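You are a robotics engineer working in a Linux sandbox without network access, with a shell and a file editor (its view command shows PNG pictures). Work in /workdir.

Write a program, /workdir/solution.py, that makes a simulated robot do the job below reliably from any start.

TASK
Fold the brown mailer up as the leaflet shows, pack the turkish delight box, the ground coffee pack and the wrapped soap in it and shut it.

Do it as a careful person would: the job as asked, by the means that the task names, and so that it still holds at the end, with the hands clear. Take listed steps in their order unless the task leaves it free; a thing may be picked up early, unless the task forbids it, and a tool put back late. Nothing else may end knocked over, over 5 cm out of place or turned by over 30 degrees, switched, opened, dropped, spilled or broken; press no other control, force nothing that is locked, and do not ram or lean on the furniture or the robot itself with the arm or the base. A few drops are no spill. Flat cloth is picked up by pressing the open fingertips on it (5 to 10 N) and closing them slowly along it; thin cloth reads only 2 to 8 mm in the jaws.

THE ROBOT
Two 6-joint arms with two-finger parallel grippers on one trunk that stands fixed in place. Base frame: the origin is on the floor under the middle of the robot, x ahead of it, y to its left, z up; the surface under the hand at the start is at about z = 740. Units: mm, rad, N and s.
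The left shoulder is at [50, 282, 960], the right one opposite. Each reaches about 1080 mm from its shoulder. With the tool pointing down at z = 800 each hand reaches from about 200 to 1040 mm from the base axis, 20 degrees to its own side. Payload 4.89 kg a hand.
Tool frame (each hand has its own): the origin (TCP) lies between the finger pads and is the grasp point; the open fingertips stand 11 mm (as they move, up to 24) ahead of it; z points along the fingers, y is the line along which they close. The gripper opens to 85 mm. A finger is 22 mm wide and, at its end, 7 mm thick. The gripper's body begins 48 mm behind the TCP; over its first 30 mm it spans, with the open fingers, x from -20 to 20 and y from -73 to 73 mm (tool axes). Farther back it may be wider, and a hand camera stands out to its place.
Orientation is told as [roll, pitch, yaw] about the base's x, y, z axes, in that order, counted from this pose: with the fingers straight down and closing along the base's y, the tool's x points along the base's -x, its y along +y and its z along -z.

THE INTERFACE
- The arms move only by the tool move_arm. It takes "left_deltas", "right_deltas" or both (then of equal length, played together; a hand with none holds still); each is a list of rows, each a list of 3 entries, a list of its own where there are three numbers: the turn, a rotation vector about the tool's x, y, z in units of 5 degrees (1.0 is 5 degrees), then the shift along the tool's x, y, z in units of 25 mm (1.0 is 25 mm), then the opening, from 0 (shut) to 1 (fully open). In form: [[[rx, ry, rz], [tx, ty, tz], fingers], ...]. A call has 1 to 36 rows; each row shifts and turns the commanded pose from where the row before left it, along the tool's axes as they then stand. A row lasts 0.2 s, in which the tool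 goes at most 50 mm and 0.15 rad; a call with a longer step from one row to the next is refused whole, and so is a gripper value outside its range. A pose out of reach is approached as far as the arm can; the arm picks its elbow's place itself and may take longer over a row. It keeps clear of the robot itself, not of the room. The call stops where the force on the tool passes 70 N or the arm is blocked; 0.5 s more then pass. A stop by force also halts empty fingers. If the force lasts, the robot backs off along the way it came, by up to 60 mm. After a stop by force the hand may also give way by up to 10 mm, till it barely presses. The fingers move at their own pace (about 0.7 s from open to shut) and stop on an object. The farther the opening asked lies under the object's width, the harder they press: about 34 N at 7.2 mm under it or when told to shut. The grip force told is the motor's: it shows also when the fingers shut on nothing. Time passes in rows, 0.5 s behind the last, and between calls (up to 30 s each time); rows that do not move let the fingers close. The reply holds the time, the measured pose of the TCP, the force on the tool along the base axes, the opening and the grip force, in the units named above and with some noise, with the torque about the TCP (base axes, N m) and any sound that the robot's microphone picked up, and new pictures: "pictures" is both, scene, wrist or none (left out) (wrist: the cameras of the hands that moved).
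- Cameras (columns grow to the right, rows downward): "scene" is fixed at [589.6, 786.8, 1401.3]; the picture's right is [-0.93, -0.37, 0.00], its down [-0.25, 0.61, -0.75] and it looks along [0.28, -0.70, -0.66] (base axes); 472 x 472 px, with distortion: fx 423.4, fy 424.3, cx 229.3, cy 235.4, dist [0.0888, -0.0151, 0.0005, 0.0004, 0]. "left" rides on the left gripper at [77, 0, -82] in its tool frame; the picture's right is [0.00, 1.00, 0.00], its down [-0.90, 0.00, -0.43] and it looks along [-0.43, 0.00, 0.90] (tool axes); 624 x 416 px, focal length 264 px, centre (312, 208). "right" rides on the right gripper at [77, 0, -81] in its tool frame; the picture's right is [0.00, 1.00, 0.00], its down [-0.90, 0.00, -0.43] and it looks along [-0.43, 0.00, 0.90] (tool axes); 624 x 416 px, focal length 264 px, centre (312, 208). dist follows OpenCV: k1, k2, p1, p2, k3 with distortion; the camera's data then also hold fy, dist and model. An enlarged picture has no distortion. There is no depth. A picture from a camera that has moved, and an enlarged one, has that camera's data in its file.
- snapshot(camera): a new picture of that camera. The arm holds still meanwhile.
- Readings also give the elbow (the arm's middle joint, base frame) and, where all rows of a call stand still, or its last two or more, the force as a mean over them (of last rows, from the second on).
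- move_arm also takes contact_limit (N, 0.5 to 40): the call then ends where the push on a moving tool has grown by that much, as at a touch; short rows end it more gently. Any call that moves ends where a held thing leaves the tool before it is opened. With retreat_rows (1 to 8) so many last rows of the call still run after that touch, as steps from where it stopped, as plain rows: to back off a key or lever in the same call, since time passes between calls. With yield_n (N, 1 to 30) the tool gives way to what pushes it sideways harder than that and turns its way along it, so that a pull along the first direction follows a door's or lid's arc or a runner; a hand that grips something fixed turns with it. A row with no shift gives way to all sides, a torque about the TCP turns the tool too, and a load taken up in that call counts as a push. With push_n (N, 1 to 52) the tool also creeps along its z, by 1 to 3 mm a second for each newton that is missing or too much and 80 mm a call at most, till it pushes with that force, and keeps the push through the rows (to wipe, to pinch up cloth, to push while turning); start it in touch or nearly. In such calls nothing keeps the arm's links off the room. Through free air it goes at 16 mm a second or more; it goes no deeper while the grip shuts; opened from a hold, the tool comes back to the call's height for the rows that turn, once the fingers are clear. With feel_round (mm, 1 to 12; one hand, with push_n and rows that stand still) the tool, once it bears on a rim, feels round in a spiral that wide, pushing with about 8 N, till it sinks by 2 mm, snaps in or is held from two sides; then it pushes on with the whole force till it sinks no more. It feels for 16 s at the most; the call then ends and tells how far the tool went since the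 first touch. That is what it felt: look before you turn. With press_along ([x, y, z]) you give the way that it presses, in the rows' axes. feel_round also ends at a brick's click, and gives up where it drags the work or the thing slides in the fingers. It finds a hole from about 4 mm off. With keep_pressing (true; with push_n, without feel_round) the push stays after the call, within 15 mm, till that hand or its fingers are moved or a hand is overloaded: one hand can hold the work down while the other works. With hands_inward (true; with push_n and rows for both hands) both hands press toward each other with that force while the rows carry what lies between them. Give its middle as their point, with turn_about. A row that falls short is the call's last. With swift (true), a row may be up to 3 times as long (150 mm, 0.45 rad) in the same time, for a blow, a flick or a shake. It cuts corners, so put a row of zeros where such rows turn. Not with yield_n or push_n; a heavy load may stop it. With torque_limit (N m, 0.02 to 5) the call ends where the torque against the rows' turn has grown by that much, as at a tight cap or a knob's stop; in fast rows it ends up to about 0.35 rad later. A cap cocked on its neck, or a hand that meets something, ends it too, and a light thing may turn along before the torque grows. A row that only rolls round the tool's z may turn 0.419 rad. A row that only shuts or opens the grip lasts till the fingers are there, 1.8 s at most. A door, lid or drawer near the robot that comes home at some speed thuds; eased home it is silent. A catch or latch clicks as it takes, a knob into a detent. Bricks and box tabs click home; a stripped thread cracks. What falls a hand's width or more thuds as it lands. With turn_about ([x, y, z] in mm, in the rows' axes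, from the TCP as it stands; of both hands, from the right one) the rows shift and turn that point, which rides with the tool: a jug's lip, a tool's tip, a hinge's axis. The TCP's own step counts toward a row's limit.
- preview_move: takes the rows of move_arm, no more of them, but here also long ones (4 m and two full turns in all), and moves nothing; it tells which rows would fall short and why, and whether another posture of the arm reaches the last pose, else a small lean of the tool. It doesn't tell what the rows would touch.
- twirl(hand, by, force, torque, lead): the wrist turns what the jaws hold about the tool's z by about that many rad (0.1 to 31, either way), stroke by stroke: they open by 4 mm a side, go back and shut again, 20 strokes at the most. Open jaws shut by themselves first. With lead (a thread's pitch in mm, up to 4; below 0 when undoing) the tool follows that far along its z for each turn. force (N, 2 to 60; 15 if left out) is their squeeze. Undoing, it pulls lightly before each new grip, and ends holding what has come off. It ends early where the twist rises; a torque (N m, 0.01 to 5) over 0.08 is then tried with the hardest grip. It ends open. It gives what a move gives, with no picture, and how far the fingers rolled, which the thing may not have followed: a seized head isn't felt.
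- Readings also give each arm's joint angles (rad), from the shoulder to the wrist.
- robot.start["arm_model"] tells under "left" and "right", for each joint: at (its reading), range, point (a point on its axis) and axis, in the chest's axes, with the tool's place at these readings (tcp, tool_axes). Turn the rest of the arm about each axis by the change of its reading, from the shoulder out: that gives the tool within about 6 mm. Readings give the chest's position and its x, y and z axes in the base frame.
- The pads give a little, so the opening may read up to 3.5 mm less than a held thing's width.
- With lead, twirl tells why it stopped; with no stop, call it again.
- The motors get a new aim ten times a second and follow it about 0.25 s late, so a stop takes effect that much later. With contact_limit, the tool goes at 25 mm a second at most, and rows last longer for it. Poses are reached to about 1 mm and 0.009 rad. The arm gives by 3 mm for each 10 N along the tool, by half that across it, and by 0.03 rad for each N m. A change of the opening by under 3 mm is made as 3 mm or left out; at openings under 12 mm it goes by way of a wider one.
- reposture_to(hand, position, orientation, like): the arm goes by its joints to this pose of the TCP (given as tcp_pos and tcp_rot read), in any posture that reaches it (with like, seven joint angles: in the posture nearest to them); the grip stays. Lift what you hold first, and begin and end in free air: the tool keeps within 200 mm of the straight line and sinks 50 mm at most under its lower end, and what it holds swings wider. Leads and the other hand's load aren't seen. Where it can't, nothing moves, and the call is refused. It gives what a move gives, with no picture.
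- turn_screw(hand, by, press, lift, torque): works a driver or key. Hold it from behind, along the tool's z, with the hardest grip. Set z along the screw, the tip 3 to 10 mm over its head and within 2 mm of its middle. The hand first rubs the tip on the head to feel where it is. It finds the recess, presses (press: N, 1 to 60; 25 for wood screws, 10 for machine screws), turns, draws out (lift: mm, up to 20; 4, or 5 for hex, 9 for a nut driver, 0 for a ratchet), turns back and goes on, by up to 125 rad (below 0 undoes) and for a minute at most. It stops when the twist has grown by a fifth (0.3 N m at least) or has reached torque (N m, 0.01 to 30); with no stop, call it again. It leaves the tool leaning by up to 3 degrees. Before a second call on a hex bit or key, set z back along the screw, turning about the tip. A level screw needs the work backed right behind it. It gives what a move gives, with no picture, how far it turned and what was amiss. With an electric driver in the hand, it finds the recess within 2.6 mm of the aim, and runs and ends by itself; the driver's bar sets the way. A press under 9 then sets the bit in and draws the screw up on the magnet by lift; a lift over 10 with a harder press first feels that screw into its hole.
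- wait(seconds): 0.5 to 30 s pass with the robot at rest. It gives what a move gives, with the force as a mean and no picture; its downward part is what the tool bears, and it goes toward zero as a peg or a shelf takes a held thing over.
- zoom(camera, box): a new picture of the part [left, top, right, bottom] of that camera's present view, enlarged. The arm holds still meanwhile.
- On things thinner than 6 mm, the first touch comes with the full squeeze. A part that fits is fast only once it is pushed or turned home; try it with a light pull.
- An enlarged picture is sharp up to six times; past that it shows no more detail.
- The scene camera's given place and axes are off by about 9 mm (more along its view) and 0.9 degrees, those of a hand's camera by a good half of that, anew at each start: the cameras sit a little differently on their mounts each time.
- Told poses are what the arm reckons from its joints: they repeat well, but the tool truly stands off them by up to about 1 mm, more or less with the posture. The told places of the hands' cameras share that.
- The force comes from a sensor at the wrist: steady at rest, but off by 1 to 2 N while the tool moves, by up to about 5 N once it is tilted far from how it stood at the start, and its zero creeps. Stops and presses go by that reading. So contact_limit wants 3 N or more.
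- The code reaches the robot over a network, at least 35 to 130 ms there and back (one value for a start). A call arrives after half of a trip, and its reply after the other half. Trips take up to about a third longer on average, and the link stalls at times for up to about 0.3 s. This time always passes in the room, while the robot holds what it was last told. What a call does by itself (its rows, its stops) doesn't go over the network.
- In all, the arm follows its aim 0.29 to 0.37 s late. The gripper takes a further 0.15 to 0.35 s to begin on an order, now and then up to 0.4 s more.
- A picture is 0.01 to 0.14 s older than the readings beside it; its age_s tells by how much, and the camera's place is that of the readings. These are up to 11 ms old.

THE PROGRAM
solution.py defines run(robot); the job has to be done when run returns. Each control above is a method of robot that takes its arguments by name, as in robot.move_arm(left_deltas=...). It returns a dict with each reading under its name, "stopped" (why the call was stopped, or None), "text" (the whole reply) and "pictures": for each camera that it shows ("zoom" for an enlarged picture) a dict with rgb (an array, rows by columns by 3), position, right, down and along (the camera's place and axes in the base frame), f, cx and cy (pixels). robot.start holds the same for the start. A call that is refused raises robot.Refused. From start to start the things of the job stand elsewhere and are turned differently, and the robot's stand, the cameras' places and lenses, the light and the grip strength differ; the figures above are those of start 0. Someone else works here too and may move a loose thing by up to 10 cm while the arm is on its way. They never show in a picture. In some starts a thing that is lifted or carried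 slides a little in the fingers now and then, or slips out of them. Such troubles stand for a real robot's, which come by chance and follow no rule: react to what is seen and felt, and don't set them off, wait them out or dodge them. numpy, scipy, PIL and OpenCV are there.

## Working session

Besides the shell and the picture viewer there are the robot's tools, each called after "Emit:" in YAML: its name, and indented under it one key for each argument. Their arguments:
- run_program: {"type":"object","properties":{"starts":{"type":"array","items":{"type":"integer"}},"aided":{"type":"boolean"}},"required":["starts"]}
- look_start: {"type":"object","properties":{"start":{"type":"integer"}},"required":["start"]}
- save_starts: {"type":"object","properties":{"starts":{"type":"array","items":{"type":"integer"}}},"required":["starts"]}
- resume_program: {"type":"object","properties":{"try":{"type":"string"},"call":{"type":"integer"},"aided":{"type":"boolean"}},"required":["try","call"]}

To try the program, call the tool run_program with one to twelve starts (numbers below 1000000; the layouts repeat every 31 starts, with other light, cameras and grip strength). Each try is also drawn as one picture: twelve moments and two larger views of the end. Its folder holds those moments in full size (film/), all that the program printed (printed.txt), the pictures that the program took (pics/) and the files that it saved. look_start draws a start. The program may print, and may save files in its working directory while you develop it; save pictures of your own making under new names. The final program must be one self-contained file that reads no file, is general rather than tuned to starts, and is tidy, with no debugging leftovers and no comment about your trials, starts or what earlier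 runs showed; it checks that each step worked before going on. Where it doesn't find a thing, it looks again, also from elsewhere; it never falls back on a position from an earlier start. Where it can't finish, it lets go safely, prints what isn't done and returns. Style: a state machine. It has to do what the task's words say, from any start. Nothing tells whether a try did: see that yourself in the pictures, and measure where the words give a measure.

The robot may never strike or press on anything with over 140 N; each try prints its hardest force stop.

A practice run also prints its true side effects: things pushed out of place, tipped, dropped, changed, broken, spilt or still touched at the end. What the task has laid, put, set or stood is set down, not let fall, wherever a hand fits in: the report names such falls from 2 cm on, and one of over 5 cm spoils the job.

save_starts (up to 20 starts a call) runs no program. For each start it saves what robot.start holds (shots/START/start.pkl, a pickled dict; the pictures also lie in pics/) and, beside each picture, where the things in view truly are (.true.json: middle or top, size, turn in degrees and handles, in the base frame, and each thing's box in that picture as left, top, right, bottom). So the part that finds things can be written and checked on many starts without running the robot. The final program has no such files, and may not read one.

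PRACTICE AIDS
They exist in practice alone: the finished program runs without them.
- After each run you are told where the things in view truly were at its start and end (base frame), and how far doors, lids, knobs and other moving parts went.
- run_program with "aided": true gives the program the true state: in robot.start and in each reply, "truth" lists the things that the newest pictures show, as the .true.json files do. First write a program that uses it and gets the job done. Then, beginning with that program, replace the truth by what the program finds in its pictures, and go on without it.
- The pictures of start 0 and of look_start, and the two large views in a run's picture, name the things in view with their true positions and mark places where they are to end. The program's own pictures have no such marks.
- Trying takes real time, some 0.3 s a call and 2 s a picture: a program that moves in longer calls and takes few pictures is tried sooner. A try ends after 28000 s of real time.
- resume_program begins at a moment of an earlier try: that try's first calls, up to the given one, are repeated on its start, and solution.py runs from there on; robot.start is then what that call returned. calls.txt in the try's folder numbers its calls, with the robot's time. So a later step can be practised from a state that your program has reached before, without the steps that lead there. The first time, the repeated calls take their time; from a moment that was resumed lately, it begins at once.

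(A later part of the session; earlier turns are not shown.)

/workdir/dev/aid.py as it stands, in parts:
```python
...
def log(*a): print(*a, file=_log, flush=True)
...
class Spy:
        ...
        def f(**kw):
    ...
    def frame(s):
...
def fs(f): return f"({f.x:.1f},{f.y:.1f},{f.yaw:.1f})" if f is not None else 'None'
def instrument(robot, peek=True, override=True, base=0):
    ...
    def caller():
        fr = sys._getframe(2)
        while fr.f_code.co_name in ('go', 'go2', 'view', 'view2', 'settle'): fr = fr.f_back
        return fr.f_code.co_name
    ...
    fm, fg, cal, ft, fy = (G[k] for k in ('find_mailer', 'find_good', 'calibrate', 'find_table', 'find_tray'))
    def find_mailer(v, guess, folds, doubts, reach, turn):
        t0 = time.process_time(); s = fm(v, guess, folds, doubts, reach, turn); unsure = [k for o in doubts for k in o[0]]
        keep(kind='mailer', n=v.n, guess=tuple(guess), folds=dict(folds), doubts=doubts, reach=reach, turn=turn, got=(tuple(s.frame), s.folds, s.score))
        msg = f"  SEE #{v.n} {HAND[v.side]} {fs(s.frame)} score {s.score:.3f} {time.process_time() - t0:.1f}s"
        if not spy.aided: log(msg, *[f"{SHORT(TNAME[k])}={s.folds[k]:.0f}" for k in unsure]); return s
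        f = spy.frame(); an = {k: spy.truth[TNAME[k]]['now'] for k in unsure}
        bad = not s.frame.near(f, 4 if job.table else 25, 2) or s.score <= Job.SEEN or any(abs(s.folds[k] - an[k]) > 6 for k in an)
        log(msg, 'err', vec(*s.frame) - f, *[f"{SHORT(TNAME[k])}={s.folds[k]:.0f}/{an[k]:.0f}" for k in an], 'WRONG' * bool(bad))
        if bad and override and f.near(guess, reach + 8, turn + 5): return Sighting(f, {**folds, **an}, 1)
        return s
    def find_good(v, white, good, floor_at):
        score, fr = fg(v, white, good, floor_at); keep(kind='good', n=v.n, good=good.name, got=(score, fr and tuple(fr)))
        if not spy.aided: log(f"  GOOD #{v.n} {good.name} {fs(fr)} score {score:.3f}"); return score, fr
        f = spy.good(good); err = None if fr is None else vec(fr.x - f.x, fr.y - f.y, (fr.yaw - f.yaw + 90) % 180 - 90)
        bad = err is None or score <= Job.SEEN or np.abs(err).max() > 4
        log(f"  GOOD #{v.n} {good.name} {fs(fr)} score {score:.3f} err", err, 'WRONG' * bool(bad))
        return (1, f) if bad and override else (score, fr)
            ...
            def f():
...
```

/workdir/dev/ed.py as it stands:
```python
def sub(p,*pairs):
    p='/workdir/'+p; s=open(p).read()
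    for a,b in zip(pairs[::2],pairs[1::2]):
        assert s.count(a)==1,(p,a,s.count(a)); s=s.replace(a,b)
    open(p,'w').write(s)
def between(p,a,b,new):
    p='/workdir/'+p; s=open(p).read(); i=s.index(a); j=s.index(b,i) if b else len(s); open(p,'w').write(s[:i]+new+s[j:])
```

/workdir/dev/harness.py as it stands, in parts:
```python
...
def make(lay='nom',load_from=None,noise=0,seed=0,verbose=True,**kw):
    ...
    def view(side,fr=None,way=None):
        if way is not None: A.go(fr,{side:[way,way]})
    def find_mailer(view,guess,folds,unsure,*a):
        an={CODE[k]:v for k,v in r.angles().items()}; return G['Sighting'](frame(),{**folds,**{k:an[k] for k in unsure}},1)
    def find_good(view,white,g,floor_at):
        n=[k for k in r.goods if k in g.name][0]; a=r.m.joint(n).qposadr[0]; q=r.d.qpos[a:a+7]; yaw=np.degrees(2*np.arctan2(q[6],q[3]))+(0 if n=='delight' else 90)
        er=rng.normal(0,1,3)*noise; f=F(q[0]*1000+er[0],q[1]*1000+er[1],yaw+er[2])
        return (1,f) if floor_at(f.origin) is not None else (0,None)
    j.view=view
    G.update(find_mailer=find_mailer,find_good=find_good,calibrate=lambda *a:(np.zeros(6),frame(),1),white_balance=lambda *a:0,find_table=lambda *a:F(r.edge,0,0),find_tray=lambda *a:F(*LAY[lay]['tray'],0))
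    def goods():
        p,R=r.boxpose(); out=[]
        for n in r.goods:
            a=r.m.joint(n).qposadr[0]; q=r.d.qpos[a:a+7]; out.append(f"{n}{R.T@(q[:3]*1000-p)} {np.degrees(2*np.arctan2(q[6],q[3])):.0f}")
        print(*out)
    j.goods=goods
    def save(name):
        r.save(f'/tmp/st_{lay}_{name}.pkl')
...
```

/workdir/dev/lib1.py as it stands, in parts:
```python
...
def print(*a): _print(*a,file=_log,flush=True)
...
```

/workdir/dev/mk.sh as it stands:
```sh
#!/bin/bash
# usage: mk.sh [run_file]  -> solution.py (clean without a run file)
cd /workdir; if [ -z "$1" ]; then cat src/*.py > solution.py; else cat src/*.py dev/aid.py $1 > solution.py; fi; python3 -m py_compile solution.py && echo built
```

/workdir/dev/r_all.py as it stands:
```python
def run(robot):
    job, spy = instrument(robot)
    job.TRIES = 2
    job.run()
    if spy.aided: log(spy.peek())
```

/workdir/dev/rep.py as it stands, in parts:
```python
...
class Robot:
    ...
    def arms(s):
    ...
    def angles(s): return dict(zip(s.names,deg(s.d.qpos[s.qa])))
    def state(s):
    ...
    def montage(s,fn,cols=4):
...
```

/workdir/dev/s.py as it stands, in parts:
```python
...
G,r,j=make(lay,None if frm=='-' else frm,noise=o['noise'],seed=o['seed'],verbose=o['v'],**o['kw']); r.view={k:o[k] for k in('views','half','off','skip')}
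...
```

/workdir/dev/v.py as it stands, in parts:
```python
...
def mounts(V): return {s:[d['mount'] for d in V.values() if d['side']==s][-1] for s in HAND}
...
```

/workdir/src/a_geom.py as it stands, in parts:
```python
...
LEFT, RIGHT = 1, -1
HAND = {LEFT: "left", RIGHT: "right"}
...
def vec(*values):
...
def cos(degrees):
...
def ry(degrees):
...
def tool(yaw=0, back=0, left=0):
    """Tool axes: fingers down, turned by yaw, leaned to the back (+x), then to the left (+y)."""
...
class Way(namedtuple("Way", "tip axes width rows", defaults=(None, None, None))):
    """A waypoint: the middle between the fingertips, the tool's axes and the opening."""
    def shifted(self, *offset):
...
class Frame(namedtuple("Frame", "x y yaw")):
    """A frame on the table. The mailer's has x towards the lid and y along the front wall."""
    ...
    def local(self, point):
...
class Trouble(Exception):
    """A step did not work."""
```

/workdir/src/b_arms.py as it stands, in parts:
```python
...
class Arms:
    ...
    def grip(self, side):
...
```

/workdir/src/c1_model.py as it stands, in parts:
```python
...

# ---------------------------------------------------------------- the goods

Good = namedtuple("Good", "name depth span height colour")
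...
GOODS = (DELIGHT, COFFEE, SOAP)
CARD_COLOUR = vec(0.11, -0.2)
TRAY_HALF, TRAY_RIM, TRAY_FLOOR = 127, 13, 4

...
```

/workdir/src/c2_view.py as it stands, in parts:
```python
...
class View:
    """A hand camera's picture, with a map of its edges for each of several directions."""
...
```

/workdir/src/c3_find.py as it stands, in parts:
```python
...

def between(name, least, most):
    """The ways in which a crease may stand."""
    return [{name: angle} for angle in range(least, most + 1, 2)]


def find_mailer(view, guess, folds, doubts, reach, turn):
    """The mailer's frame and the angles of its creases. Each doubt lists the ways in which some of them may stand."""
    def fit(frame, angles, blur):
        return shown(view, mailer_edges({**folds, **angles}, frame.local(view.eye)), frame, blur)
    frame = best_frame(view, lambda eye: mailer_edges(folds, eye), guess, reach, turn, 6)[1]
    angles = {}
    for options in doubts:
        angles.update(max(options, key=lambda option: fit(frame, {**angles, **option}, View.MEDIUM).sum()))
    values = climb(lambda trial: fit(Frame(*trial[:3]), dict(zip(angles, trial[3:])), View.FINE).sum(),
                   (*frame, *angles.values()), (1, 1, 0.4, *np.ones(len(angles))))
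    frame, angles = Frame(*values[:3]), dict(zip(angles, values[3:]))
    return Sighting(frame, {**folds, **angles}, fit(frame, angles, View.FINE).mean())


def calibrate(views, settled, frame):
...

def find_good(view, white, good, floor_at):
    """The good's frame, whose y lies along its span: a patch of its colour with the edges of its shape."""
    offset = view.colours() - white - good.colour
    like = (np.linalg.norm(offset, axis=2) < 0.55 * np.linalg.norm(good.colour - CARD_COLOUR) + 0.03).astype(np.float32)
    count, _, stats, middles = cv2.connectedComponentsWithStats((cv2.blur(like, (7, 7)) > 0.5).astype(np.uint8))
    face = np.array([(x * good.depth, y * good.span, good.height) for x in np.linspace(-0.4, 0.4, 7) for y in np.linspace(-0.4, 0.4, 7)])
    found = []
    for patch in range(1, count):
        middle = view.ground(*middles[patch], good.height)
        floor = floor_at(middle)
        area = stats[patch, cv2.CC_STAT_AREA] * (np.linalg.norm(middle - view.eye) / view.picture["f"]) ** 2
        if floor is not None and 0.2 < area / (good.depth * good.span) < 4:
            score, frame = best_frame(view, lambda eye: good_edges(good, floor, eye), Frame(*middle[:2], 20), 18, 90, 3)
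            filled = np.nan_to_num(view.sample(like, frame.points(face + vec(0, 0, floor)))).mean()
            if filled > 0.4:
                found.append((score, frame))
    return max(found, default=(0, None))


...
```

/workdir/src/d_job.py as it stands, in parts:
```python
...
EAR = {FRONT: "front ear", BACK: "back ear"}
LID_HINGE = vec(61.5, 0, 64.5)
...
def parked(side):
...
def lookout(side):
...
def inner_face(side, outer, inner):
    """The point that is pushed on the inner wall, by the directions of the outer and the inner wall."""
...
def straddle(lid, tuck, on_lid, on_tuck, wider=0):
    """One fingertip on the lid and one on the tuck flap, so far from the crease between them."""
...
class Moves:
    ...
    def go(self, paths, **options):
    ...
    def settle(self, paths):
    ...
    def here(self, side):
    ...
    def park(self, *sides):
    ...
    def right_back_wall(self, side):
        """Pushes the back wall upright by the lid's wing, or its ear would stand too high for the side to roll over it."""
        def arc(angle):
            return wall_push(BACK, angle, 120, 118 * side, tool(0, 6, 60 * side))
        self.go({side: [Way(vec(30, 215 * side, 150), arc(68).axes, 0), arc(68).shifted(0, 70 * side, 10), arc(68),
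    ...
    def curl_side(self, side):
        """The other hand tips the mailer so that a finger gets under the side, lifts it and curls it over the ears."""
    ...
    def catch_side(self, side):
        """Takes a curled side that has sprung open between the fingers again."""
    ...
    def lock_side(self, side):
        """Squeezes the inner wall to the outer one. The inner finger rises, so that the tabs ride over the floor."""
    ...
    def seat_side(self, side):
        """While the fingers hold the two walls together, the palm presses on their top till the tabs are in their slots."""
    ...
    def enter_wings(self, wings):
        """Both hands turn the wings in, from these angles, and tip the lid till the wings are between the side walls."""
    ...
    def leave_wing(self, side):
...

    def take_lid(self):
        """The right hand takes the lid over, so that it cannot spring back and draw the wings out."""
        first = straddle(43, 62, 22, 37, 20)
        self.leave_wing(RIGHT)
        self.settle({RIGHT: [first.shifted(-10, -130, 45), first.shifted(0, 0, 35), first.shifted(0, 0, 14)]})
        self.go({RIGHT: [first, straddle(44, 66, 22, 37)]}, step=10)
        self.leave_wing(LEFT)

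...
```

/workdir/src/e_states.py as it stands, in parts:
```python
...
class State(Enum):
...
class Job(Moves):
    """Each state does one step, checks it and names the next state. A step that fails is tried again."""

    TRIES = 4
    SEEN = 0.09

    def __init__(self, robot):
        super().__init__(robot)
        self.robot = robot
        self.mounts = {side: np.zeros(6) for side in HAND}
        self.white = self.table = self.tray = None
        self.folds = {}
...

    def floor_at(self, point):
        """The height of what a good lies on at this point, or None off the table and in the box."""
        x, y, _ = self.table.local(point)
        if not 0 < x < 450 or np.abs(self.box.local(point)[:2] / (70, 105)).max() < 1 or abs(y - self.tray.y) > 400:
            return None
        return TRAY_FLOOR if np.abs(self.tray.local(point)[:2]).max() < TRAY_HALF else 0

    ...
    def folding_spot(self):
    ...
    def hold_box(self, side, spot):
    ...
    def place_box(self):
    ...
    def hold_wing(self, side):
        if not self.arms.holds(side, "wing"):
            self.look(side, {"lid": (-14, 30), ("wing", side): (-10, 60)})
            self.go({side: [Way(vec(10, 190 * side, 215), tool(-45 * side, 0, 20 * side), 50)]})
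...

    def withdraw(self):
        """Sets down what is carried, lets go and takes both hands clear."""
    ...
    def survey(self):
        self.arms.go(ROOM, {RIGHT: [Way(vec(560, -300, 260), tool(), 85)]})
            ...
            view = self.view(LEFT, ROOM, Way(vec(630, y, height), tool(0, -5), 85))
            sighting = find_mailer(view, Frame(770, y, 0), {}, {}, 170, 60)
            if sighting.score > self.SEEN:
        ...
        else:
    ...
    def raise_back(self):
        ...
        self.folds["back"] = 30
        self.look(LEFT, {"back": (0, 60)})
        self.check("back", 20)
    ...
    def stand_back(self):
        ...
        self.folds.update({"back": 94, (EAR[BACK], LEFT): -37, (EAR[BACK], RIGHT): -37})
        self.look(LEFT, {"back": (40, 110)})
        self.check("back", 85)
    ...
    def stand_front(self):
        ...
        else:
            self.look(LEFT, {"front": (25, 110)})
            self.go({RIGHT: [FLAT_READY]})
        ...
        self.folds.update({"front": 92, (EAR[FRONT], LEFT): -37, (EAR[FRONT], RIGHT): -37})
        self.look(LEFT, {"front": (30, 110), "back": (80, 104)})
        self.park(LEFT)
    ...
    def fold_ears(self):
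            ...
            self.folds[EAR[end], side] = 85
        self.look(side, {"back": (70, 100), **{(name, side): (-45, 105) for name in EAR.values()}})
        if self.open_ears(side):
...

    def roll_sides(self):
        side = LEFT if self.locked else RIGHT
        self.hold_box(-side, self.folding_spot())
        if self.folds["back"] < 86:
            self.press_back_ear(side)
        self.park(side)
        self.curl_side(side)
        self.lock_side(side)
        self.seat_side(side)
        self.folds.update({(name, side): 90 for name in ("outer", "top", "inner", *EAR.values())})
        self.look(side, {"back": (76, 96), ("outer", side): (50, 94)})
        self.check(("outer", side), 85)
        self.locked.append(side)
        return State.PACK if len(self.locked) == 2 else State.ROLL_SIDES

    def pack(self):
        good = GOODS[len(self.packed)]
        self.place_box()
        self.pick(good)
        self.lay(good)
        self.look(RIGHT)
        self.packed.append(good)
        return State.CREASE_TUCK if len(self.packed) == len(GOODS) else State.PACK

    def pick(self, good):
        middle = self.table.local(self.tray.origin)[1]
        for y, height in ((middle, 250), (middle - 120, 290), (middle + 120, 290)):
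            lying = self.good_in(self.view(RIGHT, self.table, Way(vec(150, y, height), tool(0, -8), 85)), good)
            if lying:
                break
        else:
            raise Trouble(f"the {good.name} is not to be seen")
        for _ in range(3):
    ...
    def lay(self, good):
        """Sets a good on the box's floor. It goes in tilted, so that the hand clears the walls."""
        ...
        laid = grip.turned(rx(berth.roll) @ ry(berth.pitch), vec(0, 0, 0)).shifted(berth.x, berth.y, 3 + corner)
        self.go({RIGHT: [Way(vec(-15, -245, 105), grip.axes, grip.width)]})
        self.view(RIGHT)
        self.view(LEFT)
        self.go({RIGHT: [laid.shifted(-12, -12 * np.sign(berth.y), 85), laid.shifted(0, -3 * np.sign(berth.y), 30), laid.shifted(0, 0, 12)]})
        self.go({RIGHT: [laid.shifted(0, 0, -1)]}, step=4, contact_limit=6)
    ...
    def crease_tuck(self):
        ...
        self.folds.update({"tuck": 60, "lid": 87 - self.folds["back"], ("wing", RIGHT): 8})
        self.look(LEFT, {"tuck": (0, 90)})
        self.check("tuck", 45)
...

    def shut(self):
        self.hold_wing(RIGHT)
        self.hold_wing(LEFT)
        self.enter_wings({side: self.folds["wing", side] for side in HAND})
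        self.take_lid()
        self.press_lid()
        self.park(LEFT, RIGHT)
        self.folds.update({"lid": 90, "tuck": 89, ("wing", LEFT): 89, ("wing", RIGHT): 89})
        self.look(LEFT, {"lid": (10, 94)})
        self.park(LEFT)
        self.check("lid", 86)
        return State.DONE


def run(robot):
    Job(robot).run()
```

```bash
cd /workdir; cat > /tmp/e2.py <<'P'
exec(open('/workdir/dev/ed.py').read())
sub('src/c1_model.py','CARD_COLOUR = vec(0.11, -0.2)\n','CARD_COLOUR, TINT_IN_BOX = vec(0.11, -0.2), vec(0.12, -0.11)\n',
'''# ---------------------------------------------------------------- the goods
''','''def between(name, least, most):
    """The ways in which a crease may stand."""
    return [{name: angle} for angle in range(least, most + 1, 2)]


def side_shapes(side):
    """The ways in which a side may stand: straight, curled but sprung open, or locked."""
    shapes = [(outer, 0, 0) for outer in range(0, 50, 4)] + [(outer, *curl) for outer in range(32, 91, 4) for curl in ((40, 60), (50, 85))]
    return [{(name, side): angle for name, angle in zip(("outer", "top", "inner"), shape)} for shape in shapes + [(90, 90, 90)]]


def lid_shapes():
    """The ways in which a lid that has been brought forward may stand: ajar with the tuck flap out, or down with it in."""
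    shapes = [(lid, tuck) for lid in range(16, 77, 4) for tuck in (50, 60, 70)] + [(lid, 89) for lid in range(78, 93, 2)]
    return [{"lid": lid, "tuck": tuck} for lid, tuck in shapes]


# ---------------------------------------------------------------- the goods
''')
between('src/c3_find.py','def between(','def find_mailer(','')
between('src/c3_find.py','def find_good(','    offset','''def find_good(view, white, good, floor_at):
    """How well the good shows, and its frame, whose y lies along its span: a patch of its colour with the edges of its shape."""
''')
E='src/e_states.py'
between(E,'    TRIES = 4','    def floor_at','''    TRIES = 5
    SEEN, SURE = 0.07, 0.11

    def __init__(self, robot):
        super().__init__(robot)
        self.robot = robot
        self.mounts = {side: np.zeros(6) for side in HAND}
        self.white = self.table = self.tray = None
        self.folds = {}
        self.locked, self.packed = [], []
        self.carried = None
        self.failures = 0

    def run(self, state=State.SURVEY):
        while state is not State.DONE:
            try:
                state, self.failures = getattr(self, state.name.lower())(), 0
            except (Trouble, self.robot.Refused) as trouble:
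                self.failures += 1
                print(f"Trouble in {state.value}: {trouble}")
                self.withdraw()
                if self.failures == self.TRIES:
                    steps = list(State)
                    print("Not done:", "; ".join(step.value for step in steps[steps.index(state):-1]))
                    return
        print("The mailer is folded, packed and shut.")

    # ---- looking

    def view(self, side, frame=None, way=None):
        if way is not None:
            self.arms.settle(frame, {side: [way]})
        return View(self.robot.snapshot(camera=HAND[side])["pictures"][HAND[side]], self.mounts[side])

    def sight(self, view, doubts):
        """Searches where the mailer was, and all round if it does not show clearly there."""
        near = find_mailer(view, self.box, self.folds, doubts, 12, 5)
        if near.score > self.SURE:
            return near
        far = find_mailer(view, self.box, self.folds, doubts, 130, 40)
        return far if far.score > 1.15 * near.score else near

    def look(self, side, *doubts, spot=None):
        """Finds the mailer anew and measures the creases that are in doubt. Gives the view."""
        spot = spot or lookout(side)
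        for way in (spot, spot, spot.shifted(-40, 40 * side, 90), spot):
            view = self.view(side, self.box, way)
            sighting = self.sight(view, doubts)
            if sighting.score > self.SEEN:
                stayed = sighting.frame.near(self.box, 40, 15)
                self.box, self.folds = sighting.frame, sighting.folds
                if stayed:
                    return view
        raise Trouble("the mailer is not to be seen")

    def check(self, name, least):
        if self.folds[name] < least:
            raise Trouble(f"the {name} crease stands at only {self.folds[name]:.0f} degrees")

    def lies_in_box(self, good):
        def floor_at(point):
            return 3 if np.abs(self.box.local(point)[:2] / (60, 90)).max() < 1 else None
        views = (self.look(RIGHT, spot=spot) for spot in (lookout(RIGHT), lookout(RIGHT).shifted(25, 70, 0)))
        return any(find_good(view, self.white + TINT_IN_BOX, good, floor_at)[0] > self.SEEN for view in views)

''')
sub(E,'{"lid": (-14, 30), ("wing", side): (-10, 60)}','between("lid", -14, 30), between(("wing", side), -10, 60)',
'find_mailer(view, Frame(770, y, 0), {}, {}, 170, 60)','find_mailer(view, Frame(770, y, 0), {}, (), 170, 60)',
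'{"back": (0, 60)}','between("back", 0, 60)','{"back": (40, 110)}','between("back", 40, 110)','{"front": (25, 110)}','between("front", 25, 110)',
'{"front": (30, 110), "back": (80, 104)}','between("front", 30, 110), between("back", 80, 104)',
'{"back": (70, 100), **{(name, side): (-45, 105) for name in EAR.values()}}','between("back", 70, 100), *(between((name, side), -45, 105) for name in EAR.values())',
'{"tuck": (0, 90)}','between("tuck", 0, 90)')
between(E,'    def roll_sides','    def pick','''    def roll_sides(self):
        side = LEFT if self.locked else RIGHT
        if self.failures:
            self.look(side, side_shapes(side))
            self.park(side)
        self.hold_box(-side, self.folding_spot())
        self.right_back_wall(side)
        self.arms.heard = ""
        if self.folds.get(("top", side), 0) + self.folds.get(("inner", side), 0) < 50:
            self.curl_side(side)
        else:
            self.catch_side(side)
        self.lock_side(side)
        self.seat_side(side)
        self.folds.update({"back": 89, **{(name, side): 90 for name in ("outer", "top", "inner", *EAR.values())}})
        if "click" not in self.arms.heard:
            raise Trouble(f"the tabs on the {HAND[side]} did not click home")
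        self.locked.append(side)
        return State.PACK if len(self.locked) == 2 else State.ROLL_SIDES

    def pack(self):
        good = GOODS[len(self.packed)]
        self.place_box()
        if not (self.failures and self.lies_in_box(good)):
            self.pick(good)
            self.lay(good)
            if not self.lies_in_box(good):
                raise Trouble(f"the {good.name} is not to be seen in the mailer")
        self.packed.append(good)
        return State.CREASE_TUCK if len(self.packed) == len(GOODS) else State.PACK

''')
sub(E,'''        self.go({RIGHT: [Way(vec(-15, -245, 105), grip.axes, grip.width)]})
        self.view(RIGHT)
        self.view(LEFT)
''','''        self.go({RIGHT: [Way(vec(-15, -245, 105), grip.axes, grip.width)]})
        self.look(LEFT, spot=parked(LEFT))
        self.view(RIGHT)
''')
between(E,'    def shut(','def run(robot)','''    def shut(self):
        if self.folds["lid"] > 35:
            self.look(RIGHT, lid_shapes())
        if self.folds["lid"] < 35:
            self.hold_wing(RIGHT)
            self.hold_wing(LEFT)
            self.enter_wings({side: self.folds["wing", side] for side in HAND})
            self.folds.update({"lid": 45, ("wing", LEFT): 89, ("wing", RIGHT): 89})
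            self.leave_wing(RIGHT)
            self.take_lid(43, 62)
            self.leave_wing(LEFT)
        elif self.folds["lid"] < 77:
            self.take_lid(self.folds["lid"], self.folds["tuck"])
        self.press_lid(tucked=self.folds["lid"] >= 77)
        self.park(LEFT, RIGHT)
        self.folds.update({"lid": 90, "tuck": 89})
        self.look(LEFT, lid_shapes())
        self.park(LEFT)
        self.check("lid", 86)
        return State.DONE


''')
D='src/d_job.py'
between(D,'    def take_lid',None,'''    def take_lid(self, lid, tuck):
        """The right hand straddles the lid and the tuck flap, so that the lid cannot spring back and draw the wings out."""
        first = straddle(lid, tuck, 22, 37, 20)
        self.settle({RIGHT: [first.shifted(-10, -130, 45), first.shifted(0, 0, 35), first.shifted(0, 0, 14)]})
        self.go({RIGHT: [first, straddle(min(lid + 1, 54), tuck + 4, 22, 37)]}, step=10)

    def press_lid(self, tucked):
        """With the left hand behind the box, the right bends the tuck flap in and brings the lid down."""
        def push(lid, slope, width):
            back = LID_HINGE + ry(-lid) @ vec(1.5, -5, 71)
            return Way(back + ry(slope) @ vec(-width / 2, 9, 5), ry(slope) @ tool(90, 0, -32), width)
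        stop = Way(vec(72.5, 15, 36), tool(0, 28, 20), 85)
        self.go({LEFT: [Way(vec(50, 200, 90), stop.axes, 85), stop.shifted(14, 150, 10), stop.shifted(12, 0, 3), stop]})
        paths = ([straddle(47, 75, 24, 37), straddle(54, 80, 32, 36)],
                 [straddle(54, 95, 42, 34), straddle(54, 105, 46, 33), straddle(54, 118, 48, 32)],
                 [straddle(62, 117, 48, 32), straddle(70, 108, 48, 32)],
                 [push(70, -12, 62), push(71, -5, 75), push(74, 2, 75), push(93, 2, 75)])
        if tucked:
            self.settle({RIGHT: [push(55, 2, 75)]})
            paths = [paths[-1][-1:]]
        for path in paths:
            if self.go({RIGHT: path}, step=5, contact_limit=18):
                break
        end = self.here(RIGHT)
        self.go({RIGHT: [end.shifted(-5, 0, 50), end.shifted(0, -150, 120)],
                 LEFT: [stop.shifted(12, 0, 5), stop.shifted(14, 150, 10), Way(vec(50, 200, 90), stop.axes, 85)]})
''')
sub('dev/harness.py',"""def find_mailer(view,guess,folds,unsure,*a):
        an=""","""def find_mailer(view,guess,folds,doubts,*a):
        unsure=[k for o in doubts for k in o[0]]; an=""","""    j.view=view
""","""    j.view=view; j.white=0
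    ago=A.go
    def clicky(*a,**k):
        try: return ago(*a,**k)
        finally:
            an=r.angles()
            if sys._getframe(2).f_code.co_name in('go','seat_side') and any(an[s+'WT']>78 and an[s+'WT']+an[s+'IW']>175 and sd not in j.locked for s,sd in(('L',1),('R',-1))): A.heard+='click'
    A.go=clicky
""")
sub('dev/aid.py',"""        f = spy.good(good); err""","""        f = spy.good(good)
        if floor_at(f.origin) is None: log(f"  GOOD #{v.n} {good.name} not here; got {fs(fr)} {score:.3f}", 'WRONG' * bool(score > Job.SEEN)); return (0, None) if override else (score, fr)
        err""","('go', 'go2', 'view', 'view2', 'settle')","('go', 'go2', 'view', 'view2', 'settle', '<genexpr>')")
P
python3 /tmp/e2.py && dev/mk.sh && time dev/f.sh far - all v=1 | tail -70
```

```text
built
 96.4 unpress:127 | l.pada/LIW:11 l.padb/LIW:11
== stand_front 102s (741.1,308.4,-0.0) th2.0 FW=102 BW=102 LID=3 LFE=-41 LBE=-40 RFE=-41 RBE=-40 State.FOLD_EARS
118.0 push_ear:174 | l.pada/LFE:1 l.padb/LFE:1 l.carrierb/LFE:2
119.3 push_ear:175 | l.padb/LFE:1
125.4 push_ear:174 | l.pada/LBE:4 l.padb/LBE:9 l.follb/LFE:1
126.7 push_ear:175 | l.padb/LBE:1
== fold_ears=earsL 128s (737.1,306.8,-0.0) th-0.1 FW=90 BW=92 LID=3 LFE=88 LBE=88 RFE=-40 RBE=-39 State.FOLD_EARS
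147.8 push_ear:174 | r.padb/RFE:1 r.pada/RFE:1 r.carriera/RFE:2
149.1 push_ear:175 | r.pada/RFE:2
155.2 push_ear:174 | r.padb/RBE:1 r.pada/RBE:3 r.folla/RFE:1 r.linka/RFE:0
156.5 push_ear:175 | r.pada/RBE:1
== fold_ears=earsR 158s (737.2,307.0,-0.0) th0.0 FW=90 BW=92 LID=3 LFE=86 LBE=87 RFE=88 RBE=89 State.ROLL_SIDES
163.3 right_back_wall:181 | r.padb/RLW:0
165.3 curl_side:190 | r.folla/RIW:21
166.0 curl_side:191 | r.folla/RIW:4 r.carriera/RIW:1
168.7 curl_side:192 | r.carriera/RIW:29 r.pada/RIW:8 r.folla/RIW:8
171.4 lock_side:209 | r.pada/RIW:2 r.padb/ROW:3
172.5 lock_side:209 | r.padb/ROW:12 r.pada/RIW:16
173.6 lock_side:209 | r.padb/ROW:18 r.pada/RIW:28
174.7 seat_side:214 | r.pada/RIW:10
175.8 seat_side:215 | r.pada/RIW:10 r.padb/ROW:4
178.4 seat_side:218 | r.padb/ROW:6 r.pada/RIW:10 r.palm/RWT:21
== roll_sides=sideR 181s (737.0,309.0,0.6) th-0.1 FW=90 BW=91 LID=3 LFE=85 LBE=86 LOW=2 RFE=90 RBE=90 ROW=90 RWT=92 RIW=87 RLW=9 State.ROLL_SIDES
199.9 right_back_wall:181 | left REACH:0.99 l.pada/LLW:1
201.9 curl_side:190 | l.follb/LIW:14
202.6 curl_side:191 | l.follb/LIW:4 l.carrierb/LIW:1
205.3 curl_side:192 | l.carrierb/LIW:20 l.padb/LIW:8 l.pada/LOW:1
208.0 lock_side:209 | l.padb/LIW:2 l.pada/LOW:8
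209.1 lock_side:209 | l.pada/LOW:11 l.padb/LIW:11
210.2 lock_side:209 | l.pada/LOW:8 l.padb/LIW:11
211.3 seat_side:214 | l.padb/LIW:6
212.4 seat_side:215 | l.padb/LIW:9 l.pada/LOW:8
215.1 seat_side:218 | l.pada/LOW:10 l.padb/LIW:13 l.palm/LWT:22
== roll_sides=sideL 217s (737.1,308.8,-0.0) th-0.0 FW=90 BW=89 LID=3 LFE=90 LBE=90 LOW=90 LWT=92 LIW=87 LLW=6 RFE=90 RBE=90 ROW=90 RWT=90 RIW=90 RLW=9 State.PACK
232.5 pick:312 | r.pada/delight:19 r.padb/delight:19
233.0 pick:315 | r.pada/delight:19 r.padb/delight:19
235.7 lay:323 | r.pada/delight:19 r.padb/delight:19
236.4 look:66 | r.pada/delight:19 r.padb/delight:19
238.7 lay:326 | r.pada/delight:19 r.padb/delight:19
239.8 lay:327 | r.pada/delight:19 r.padb/delight:19
241.9 lay:331 | r.pada/delight:6 r.padb/delight:6
== pack=p1 243s (740.9,226.6,-0.0) th-0.0 FW=91 BW=90 LID=3 LFE=90 LBE=90 LOW=90 LWT=91 LIW=88 LLW=6 RFE=90 RBE=90 ROW=90 RWT=89 RIW=90 RLW=9 State.PACK
250.4 pick:312 | r.pada/coffee:18 r.padb/coffee:18
250.9 pick:315 | r.pada/coffee:19 r.padb/coffee:18
252.2 lay:323 | r.pada/coffee:18 r.padb/coffee:18
252.9 look:66 | r.pada/coffee:18 r.padb/coffee:18
255.0 lay:326 | r.pada/coffee:19 r.padb/coffee:19 right REACH:0.99
256.1 lay:327 | r.pada/coffee:18 r.padb/coffee:18
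258.2 lay:331 | r.pada/coffee:6 r.padb/coffee:6 r.follb/RIW:1
== pack=p2 259s (740.9,226.7,-0.0) th-0.0 FW=91 BW=90 LID=3 LFE=90 LBE=90 LOW=90 LWT=90 LIW=89 LLW=6 RFE=90 RBE=90 ROW=90 RWT=89 RIW=91 RLW=9 State.PACK
266.5 pick:312 | r.pada/soap:19 r.padb/soap:19
267.0 pick:315 | r.pada/soap:19 r.padb/soap:19
268.3 lay:323 | r.pada/soap:19 r.padb/soap:19
269.0 look:66 | r.pada/soap:19 r.padb/soap:19
271.1 lay:326 | r.pada/soap:19 r.padb/soap:19
272.2 lay:327 | r.pada/soap:19 r.padb/soap:19
274.3 lay:331 | r.pada/soap:6 r.padb/soap:6
== pack=p3 275s (740.9,226.7,-0.0) th-0.0 FW=92 BW=90 LID=3 LFE=90 LBE=90 LOW=90 LWT=90 LIW=89 LLW=6 RFE=90 RBE=90 ROW=90 RWT=89 RIW=91 RLW=9 State.CREASE_TUCK
290.0 push_tuck:231 | l.padb/TF:3 l.pada/TF:6
292.3 push_tuck:232 | l.pada/TF:4 
== crease_tuck 293s (730.1,218.8,-0.0) th6.2 FW=92 BW=88 TF=64 LFE=90 LBE=90 LOW=90 LWT=90 LIW=90 LLW=6 RFE=90 RBE=90 ROW=90 RWT=88 RIW=91 RLW=14 State.SHUT
313.5 take_lid:248 | l.linkb/TF:4 r.pada/TF:4
316.0 leave_wing:242 | r.pada/TF:0 r.padb/LID:1
319.3 press_lid:256 | r.padb/LID:1 r.pada/TF:1 l.pada/BW:3 l.padb/BW:1
320.8 press_lid:265 | l.pada/BW:1 l.padb/BW:0 r.padb/LID:3 r.pada/TF:2
321.9 press_lid:265 | l.pada/BW:1 l.padb/BW:2 r.padb/LID:7 r.pada/TF:4
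323.5 press_lid:265 | l.pada/BW:1 l.padb/BW:2 r.pada/TF:4 r.padb/LID:6
325.8 press_lid:265 | l.pada/BW:1 l.padb/BW:1 r.padb/LID:9
== shut 333s (728.8,219.2,-0.0) th6.5 FW=86 BW=92 LID=90 TF=89 LFE=90 LBE=90 LOW=90 LWT=89 LIW=91 LLW=88 RFE=90 RBE=90 ROW=90 RWT=88 RIW=92 RLW=88 State.DONE
delight[ 2.9 49.9 12.5] -174 coffee[ 27.7 -29. 11.5] -83 soap[-21.3 -28.1 11.5] -83
real	1m8.696s
user	1m8.021s
sys	0m0.094s
```

```bash
cd /workdir; python3 - <<'P'
exec(open('/workdir/dev/ed.py').read())
sub('src/d_job.py','118 * side, tool(0, 6, 60 * side))','118 * side, tool(0, -4, 52 * side))')
P
cat > dev/t2.py <<'P'
from harness import *
G,r,j=make('far','earsR',verbose=1,mu_c=0.3); globals().update({k:G[k] for k in('LEFT','RIGHT','State','vec','tool','Way','inner_face','cos')})
side=RIGHT
j.right_back_wall(side); j.curl_side(side)
def clamp(inner):
    lean = G['ramp'](inner, (195, 243, 270), (30, -6, 2))
    axes, point = tool(0, -15, lean * side), inner_face(side, 90, inner)
    width = (100 - abs(point[1])) / cos(lean)
    return Way(point + side * axes[:, 1] * width / 2, axes, width, 2)
j.go({side:[clamp(a) for a in (185,200,215,225,235,243,250)]}); print(r.state())
j.withdraw(); print(r.state()); j.failures=1
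r.view=dict(views=((180,10),),half=200,off=(0,-80,70),skip=('arm0','arm1','arm2')); r.film=[0.7,r.d.time+19]
try: print(j.roll_sides(), r.state())
finally: r.montage('/workdir/m.png',6)
P
cd dev; OMP_NUM_THREADS=1 python3 t2.py 2>&1 | sed 's/[lr].pad[ab]\/\(FW\|.LW\):3[0-9]//g; s/  */ /g; s/ tilt0//' | grep -v '| *$' | cut -c1-260
```

```text
163.2 right_back_wall:181 | r.linka/RLW:1
165.2 curl_side:190 | r.folla/RIW:21
165.9 curl_side:191 | r.folla/RIW:4 r.carriera/RIW:1
168.6 curl_side:192 | r.carriera/RIW:29 r.pada/RIW:8 r.folla/RIW:10
171.7 <module>:10 | r.pada/RIW:9 r.padb/ROW:7
(736.8,309.7,0.2) th-0.2 FW=90 BW=91 LID=2 LFE=86 LBE=87 LOW=2 RFE=90 RBE=90 ROW=89 RWT=96 RIW=66 RLW=7
173.4 back_off:172 | r.pada/RIW:2
175.1 back_off:172 | l.pada/FW:0
(736.8,310.3,-0.0) th-0.2 FW=92 BW=89 LID=3 LFE=86 LBE=86 LOW=2 RFE=89 RBE=87 ROW=47 RWT=56 RIW=33 RLW=6
196.3 right_back_wall:181 | r.linka/RLW:2
200.5 catch_side:198 | r.pada/RIW:1 r.padb/ROW:7
203.2 lock_side:209 | r.padb/ROW:8 r.pada/RIW:2
204.3 lock_side:209 | r.padb/ROW:11 r.pada/RIW:10
205.4 lock_side:209 | r.padb/ROW:8 r.pada/RIW:11
206.5 seat_side:214 | r.pada/RIW:5
207.6 seat_side:215 | r.pada/RIW:9 r.padb/ROW:8
210.2 seat_side:218 | r.padb/ROW:8 r.pada/RIW:8 r.palm/RWT:23
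State.ROLL_SIDES (736.8,310.5,-0.0) th-0.2 FW=90 BW=91 LID=3 LFE=85 LBE=84 RFE=90 RBE=90 ROW=90 RWT=92 RIW=87 RLW=7
```

```bash
cd /workdir; dev/mk.sh dev/r_all.py
```

```text
built
```

Emit:
run_program:
  starts: [1,2,4,6,10,15,5,7,8,9]
  aided: true

```text
start 1: the program ran to its end; ended at 481 s after 399 calls; force stops 0; side effects: none; picture: runs/023_start1/film.png
truly, at the start (base frame, mm): brown mailer middle [710.0, 271.0, 741.0], turned -76.0 degrees; turkish delight box middle [710.0, -70.0, 755.0], turned -90.0 degrees; brown mailer inside top [714.0, 272.0, 743.0], turned -76.0 degrees; ground coffee pack middle [775.0, -165.0, 754.0], turned -90.0 degrees; wrapped soap middle [835.0, -65.0, 754.0], turned -90.0 degrees; brown mailer left front ear middle [591.0, 367.0, 741.0], turned to -0.0 degrees (shut 90.0, open 0.0); brown mailer front wall middle [620.0, 248.0, 741.0], turned to 0.0 degrees (shut 90.0, open 0.0); brown mailer left outer wall middle [678.0, 397.0, 741.0], turned to 0.0 degrees (shut 90.0, open 0.0); brown mailer left wall top middle [669.0, 431.0, 741.0], turned to 0.0 degrees (shut 90.0, open 0.0); brown mailer left inner wall middle [660.0, 464.0, 741.0], turned to 0.0 degrees (shut 90.0, open 0.0); brown mailer right front ear middle [652.0, 130.0, 741.0], turned to -0.0 degrees (shut 90.0, open 0.0); brown mailer left back ear middle [768.0, 413.0, 741.0], turned to 0.0 degrees (shut 90.0, open 0.0); brown mailer back wall middle [800.0, 294.0, 741.0], turned to -0.0 degrees (shut 90.0, open 0.0); brown mailer right outer wall middle [743.0, 145.0, 741.0], turned to 0.0 degrees (shut 90.0, open 0.0); brown mailer right wall top middle [751.0, 111.0, 741.0], turned to 0.0 degrees (shut 90.0, open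 0.0); cream goods tray middle [770.0, -115.0, 747.0], turned -90.0 degrees
truly, at the end (base frame, mm): brown mailer right wall top middle [645.0, 92.0, 805.0], turned to 88.9 degrees (shut 90.0, open 0.0); brown mailer left wall top middle [648.0, 282.0, 804.0], turned to 91.4 degrees (shut 90.0, open 0.0); brown mailer right outer wall middle [645.0, 89.0, 773.0], turned to 89.6 degrees (shut 90.0, open 0.0); brown mailer left outer wall middle [648.0, 286.0, 773.0], turned to 89.6 degrees (shut 90.0, open 0.0); brown mailer right lid wing middle [645.0, 100.0, 779.0], turned to 89.0 degrees (shut 90.0, open 0.0); brown mailer left lid wing middle [648.0, 275.0, 779.0], turned to 89.0 degrees (shut 90.0, open 0.0); brown mailer right inner wall middle [645.0, 96.0, 774.0], turned to 90.4 degrees (shut 90.0, open 0.0); brown mailer left inner wall middle [648.0, 279.0, 773.0], turned to 87.9 degrees (shut 90.0, open 0.0); brown mailer lid middle [647.0, 187.0, 802.0], turned to 90.9 degrees (shut 90.0, open 0.0); brown mailer front wall middle [585.0, 188.0, 773.0], turned to 89.2 degrees (shut 90.0, open 0.0); brown mailer tuck flap middle [588.0, 188.0, 772.0], turned to 88.7 degrees (shut 90.0, open 0.0); cream goods tray middle [770.0, -115.0, 747.0], turned -90.0 degrees; brown mailer back wall middle [708.0, 186.0, 773.0], turned to 91.2 degrees (shut 90.0, open 0.0)
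truly, parts that move: brown mailer left front ear turns from 90 (shut) to 0 (open) degrees: -0 at the start, -75.8 to 162.7 on the way, 89.5 at the end; brown mailer front wall turns from 90 (shut) to 0 (open) degrees: 0 at the start, -0.6 to 162.1 on the way, 89.2 at the end; brown mailer left outer wall turns from 90 (shut) to 0 (open) degrees: 0 at the start, -2.2 to 90.2 on the way, 89.6 at the end; brown mailer left wall top turns from 90 (shut) to 0 (open) degrees: 0 at the start, -0.8 to 99.2 on the way, 91.4 at the end; brown mailer left inner wall turns from 90 (shut) to 0 (open) degrees: 0 at the start, 0 to 109.5 on the way, 87.9 at the end; brown mailer right front ear turns from 90 (shut) to 0 (open) degrees: -0 at the start, -75.8 to 159.4 on the way, 89.5 at the end; brown mailer left back ear turns from 90 (shut) to 0 (open) degrees: 0 at the start, -75.8 to 158.9 on the way, 89.5 at the end; brown mailer back wall turns from 90 (shut) to 0 (open) degrees: -0 at the start, -0 to 162 on the way, 91.2 at the end
The mailer is folded, packed and shut.

start 2: the program ran to its end; ended at 515 s after 403 calls; force stops 0; side effects: none; picture: runs/023_start2/film.png
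truly, at the start (base frame, mm): brown mailer middle [784.0, 305.0, 741.0], turned -75.0 degrees; turkish delight box middle [808.0, -17.0, 755.0], turned -92.0 degrees; brown mailer inside top [788.0, 306.0, 743.0], turned -75.0 degrees; ground coffee pack middle [869.0, -115.0, 754.0], turned -92.0 degrees; wrapped soap middle [933.0, -18.0, 754.0], turned -93.0 degrees; brown mailer left front ear middle [664.0, 400.0, 741.0], turned to -0.0 degrees (shut 90.0, open 0.0); brown mailer front wall middle [694.0, 281.0, 741.0], turned to 0.0 degrees (shut 90.0, open 0.0); brown mailer left outer wall middle [751.0, 430.0, 741.0], turned to 0.0 degrees (shut 90.0, open 0.0); brown mailer left wall top middle [743.0, 464.0, 741.0], turned to 0.0 degrees (shut 90.0, open 0.0); brown mailer left inner wall middle [734.0, 497.0, 741.0], turned to 0.0 degrees (shut 90.0, open 0.0); brown mailer right front ear middle [726.0, 163.0, 741.0], turned to -0.0 degrees (shut 90.0, open 0.0); brown mailer left back ear middle [842.0, 446.0, 741.0], turned to 0.0 degrees (shut 90.0, open 0.0); cream goods tray middle [866.0, -65.0, 747.0], turned -92.0 degrees; brown mailer right outer wall middle [816.0, 179.0, 741.0], turned to 0.0 degrees (shut 90.0, open 0.0); brown mailer back wall middle [874.0, 328.0, 741.0], turned to -0.0 degrees (shut 90.0, open 0.0); brown mailer right wall top middle [825.0, 145.0, 741.0], turned to 0.0 degrees (shut 90.0, open 0.0)
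truly, at the end (base frame, mm): brown mailer right wall top middle [742.0, 145.0, 805.0], turned to 88.2 degrees (shut 90.0, open 0.0); brown mailer left wall top middle [746.0, 336.0, 805.0], turned to 87.7 degrees (shut 90.0, open 0.0); brown mailer right outer wall middle [742.0, 142.0, 773.0], turned to 89.6 degrees (shut 90.0, open 0.0); brown mailer left outer wall middle [746.0, 339.0, 773.0], turned to 89.6 degrees (shut 90.0, open 0.0); brown mailer right lid wing middle [742.0, 153.0, 780.0], turned to 89.0 degrees (shut 90.0, open 0.0); brown mailer left lid wing middle [745.0, 328.0, 780.0], turned to 89.0 degrees (shut 90.0, open 0.0); brown mailer right inner wall middle [742.0, 149.0, 774.0], turned to 91.2 degrees (shut 90.0, open 0.0); brown mailer left inner wall middle [746.0, 332.0, 774.0], turned to 91.6 degrees (shut 90.0, open 0.0); brown mailer lid middle [744.0, 240.0, 804.0], turned to 89.5 degrees (shut 90.0, open 0.0); brown mailer tuck flap middle [685.0, 242.0, 775.0], turned to 90.1 degrees (shut 90.0, open 0.0); brown mailer front wall middle [682.0, 242.0, 773.0], turned to 89.1 degrees (shut 90.0, open 0.0); cream goods tray middle [866.0, -65.0, 747.0], turned -92.0 degrees; brown mailer back wall middle [805.0, 239.0, 773.0], turned to 91.2 degrees (shut 90.0, open 0.0)
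truly, parts that move: brown mailer left front ear turns from 90 (shut) to 0 (open) degrees: -0 at the start, -72.2 to 162.8 on the way, 89.5 at the end; brown mailer front wall turns from 90 (shut) to 0 (open) degrees: 0 at the start, -0.6 to 161.2 on the way, 89.1 at the end; brown mailer left outer wall turns from 90 (shut) to 0 (open) degrees: 0 at the start, -0.6 to 90.4 on the way, 89.6 at the end; brown mailer left wall top turns from 90 (shut) to 0 (open) degrees: 0 at the start, -0.7 to 99.2 on the way, 87.7 at the end; brown mailer left inner wall turns from 90 (shut) to 0 (open) degrees: 0 at the start, 0 to 109.6 on the way, 91.6 at the end; brown mailer right front ear turns from 90 (shut) to 0 (open) degrees: -0 at the start, -72.2 to 165.5 on the way, 89.5 at the end; brown mailer left back ear turns from 90 (shut) to 0 (open) degrees: 0 at the start, -76.9 to 158.5 on the way, 89.5 at the end; brown mailer right outer wall turns from 90 (shut) to 0 (open) degrees: 0 at the start, 0 to 90.4 on the way, 89.6 at the end
The mailer is folded, packed and shut.

start 4: the program ran to its end; ended at 471 s after 403 calls; force stops 0; side effects: none; picture: runs/023_start4/film.png
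truly, at the start (base frame, mm): brown mailer middle [754.0, 233.0, 741.0], turned -102.0 degrees; turkish delight box middle [762.0, -201.0, 755.0], turned 3.0 degrees; brown mailer inside top [758.0, 233.0, 743.0], turned -102.0 degrees; ground coffee pack middle [854.0, -132.0, 754.0], turned 3.0 degrees; wrapped soap middle [751.0, -77.0, 754.0], turned 3.0 degrees; brown mailer front wall middle [663.0, 253.0, 741.0], turned to 0.0 degrees (shut 90.0, open 0.0); cream goods tray middle [804.0, -139.0, 747.0], turned 3.0 degrees; brown mailer right front ear middle [639.0, 133.0, 741.0], turned to -0.0 degrees (shut 90.0, open 0.0); brown mailer left front ear middle [690.0, 372.0, 741.0], turned to -0.0 degrees (shut 90.0, open 0.0); brown mailer right inner wall middle [712.0, 39.0, 741.0], turned to 0.0 degrees (shut 90.0, open 0.0); brown mailer right wall top middle [719.0, 72.0, 741.0], turned to 0.0 degrees (shut 90.0, open 0.0); brown mailer right outer wall middle [727.0, 106.0, 741.0], turned to 0.0 degrees (shut 90.0, open 0.0); brown mailer left outer wall middle [781.0, 361.0, 741.0], turned to 0.0 degrees (shut 90.0, open 0.0); brown mailer left wall top middle [788.0, 395.0, 741.0], turned to 0.0 degrees (shut 90.0, open 0.0); brown mailer left inner wall middle [795.0, 428.0, 741.0], turned to 0.0 degrees (shut 90.0, open 0.0); brown mailer back wall middle [845.0, 214.0, 741.0], turned to -0.0 degrees (shut 90.0, open 0.0)
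truly, at the end (base frame, mm): brown mailer left wall top middle [657.0, 267.0, 805.0], turned to 82.0 degrees (shut 90.0, open 0.0); brown mailer right wall top middle [644.0, 77.0, 805.0], turned to 88.1 degrees (shut 90.0, open 0.0); brown mailer left outer wall middle [657.0, 270.0, 773.0], turned to 89.6 degrees (shut 90.0, open 0.0); brown mailer right outer wall middle [644.0, 73.0, 773.0], turned to 89.6 degrees (shut 90.0, open 0.0); brown mailer left lid wing middle [656.0, 259.0, 780.0], turned to 89.0 degrees (shut 90.0, open 0.0); brown mailer right lid wing middle [645.0, 85.0, 780.0], turned to 89.0 degrees (shut 90.0, open 0.0); brown mailer left inner wall middle [657.0, 263.0, 774.0], turned to 97.3 degrees (shut 90.0, open 0.0); brown mailer right inner wall middle [645.0, 81.0, 774.0], turned to 91.2 degrees (shut 90.0, open 0.0); brown mailer lid middle [651.0, 172.0, 804.0], turned to 89.7 degrees (shut 90.0, open 0.0); brown mailer tuck flap middle [592.0, 176.0, 775.0], turned to 90.0 degrees (shut 90.0, open 0.0); brown mailer front wall middle [589.0, 176.0, 773.0], turned to 89.1 degrees (shut 90.0, open 0.0); brown mailer back wall middle [711.0, 168.0, 773.0], turned to 91.2 degrees (shut 90.0, open 0.0); cream goods tray middle [804.0, -139.0, 747.0], turned 3.0 degrees
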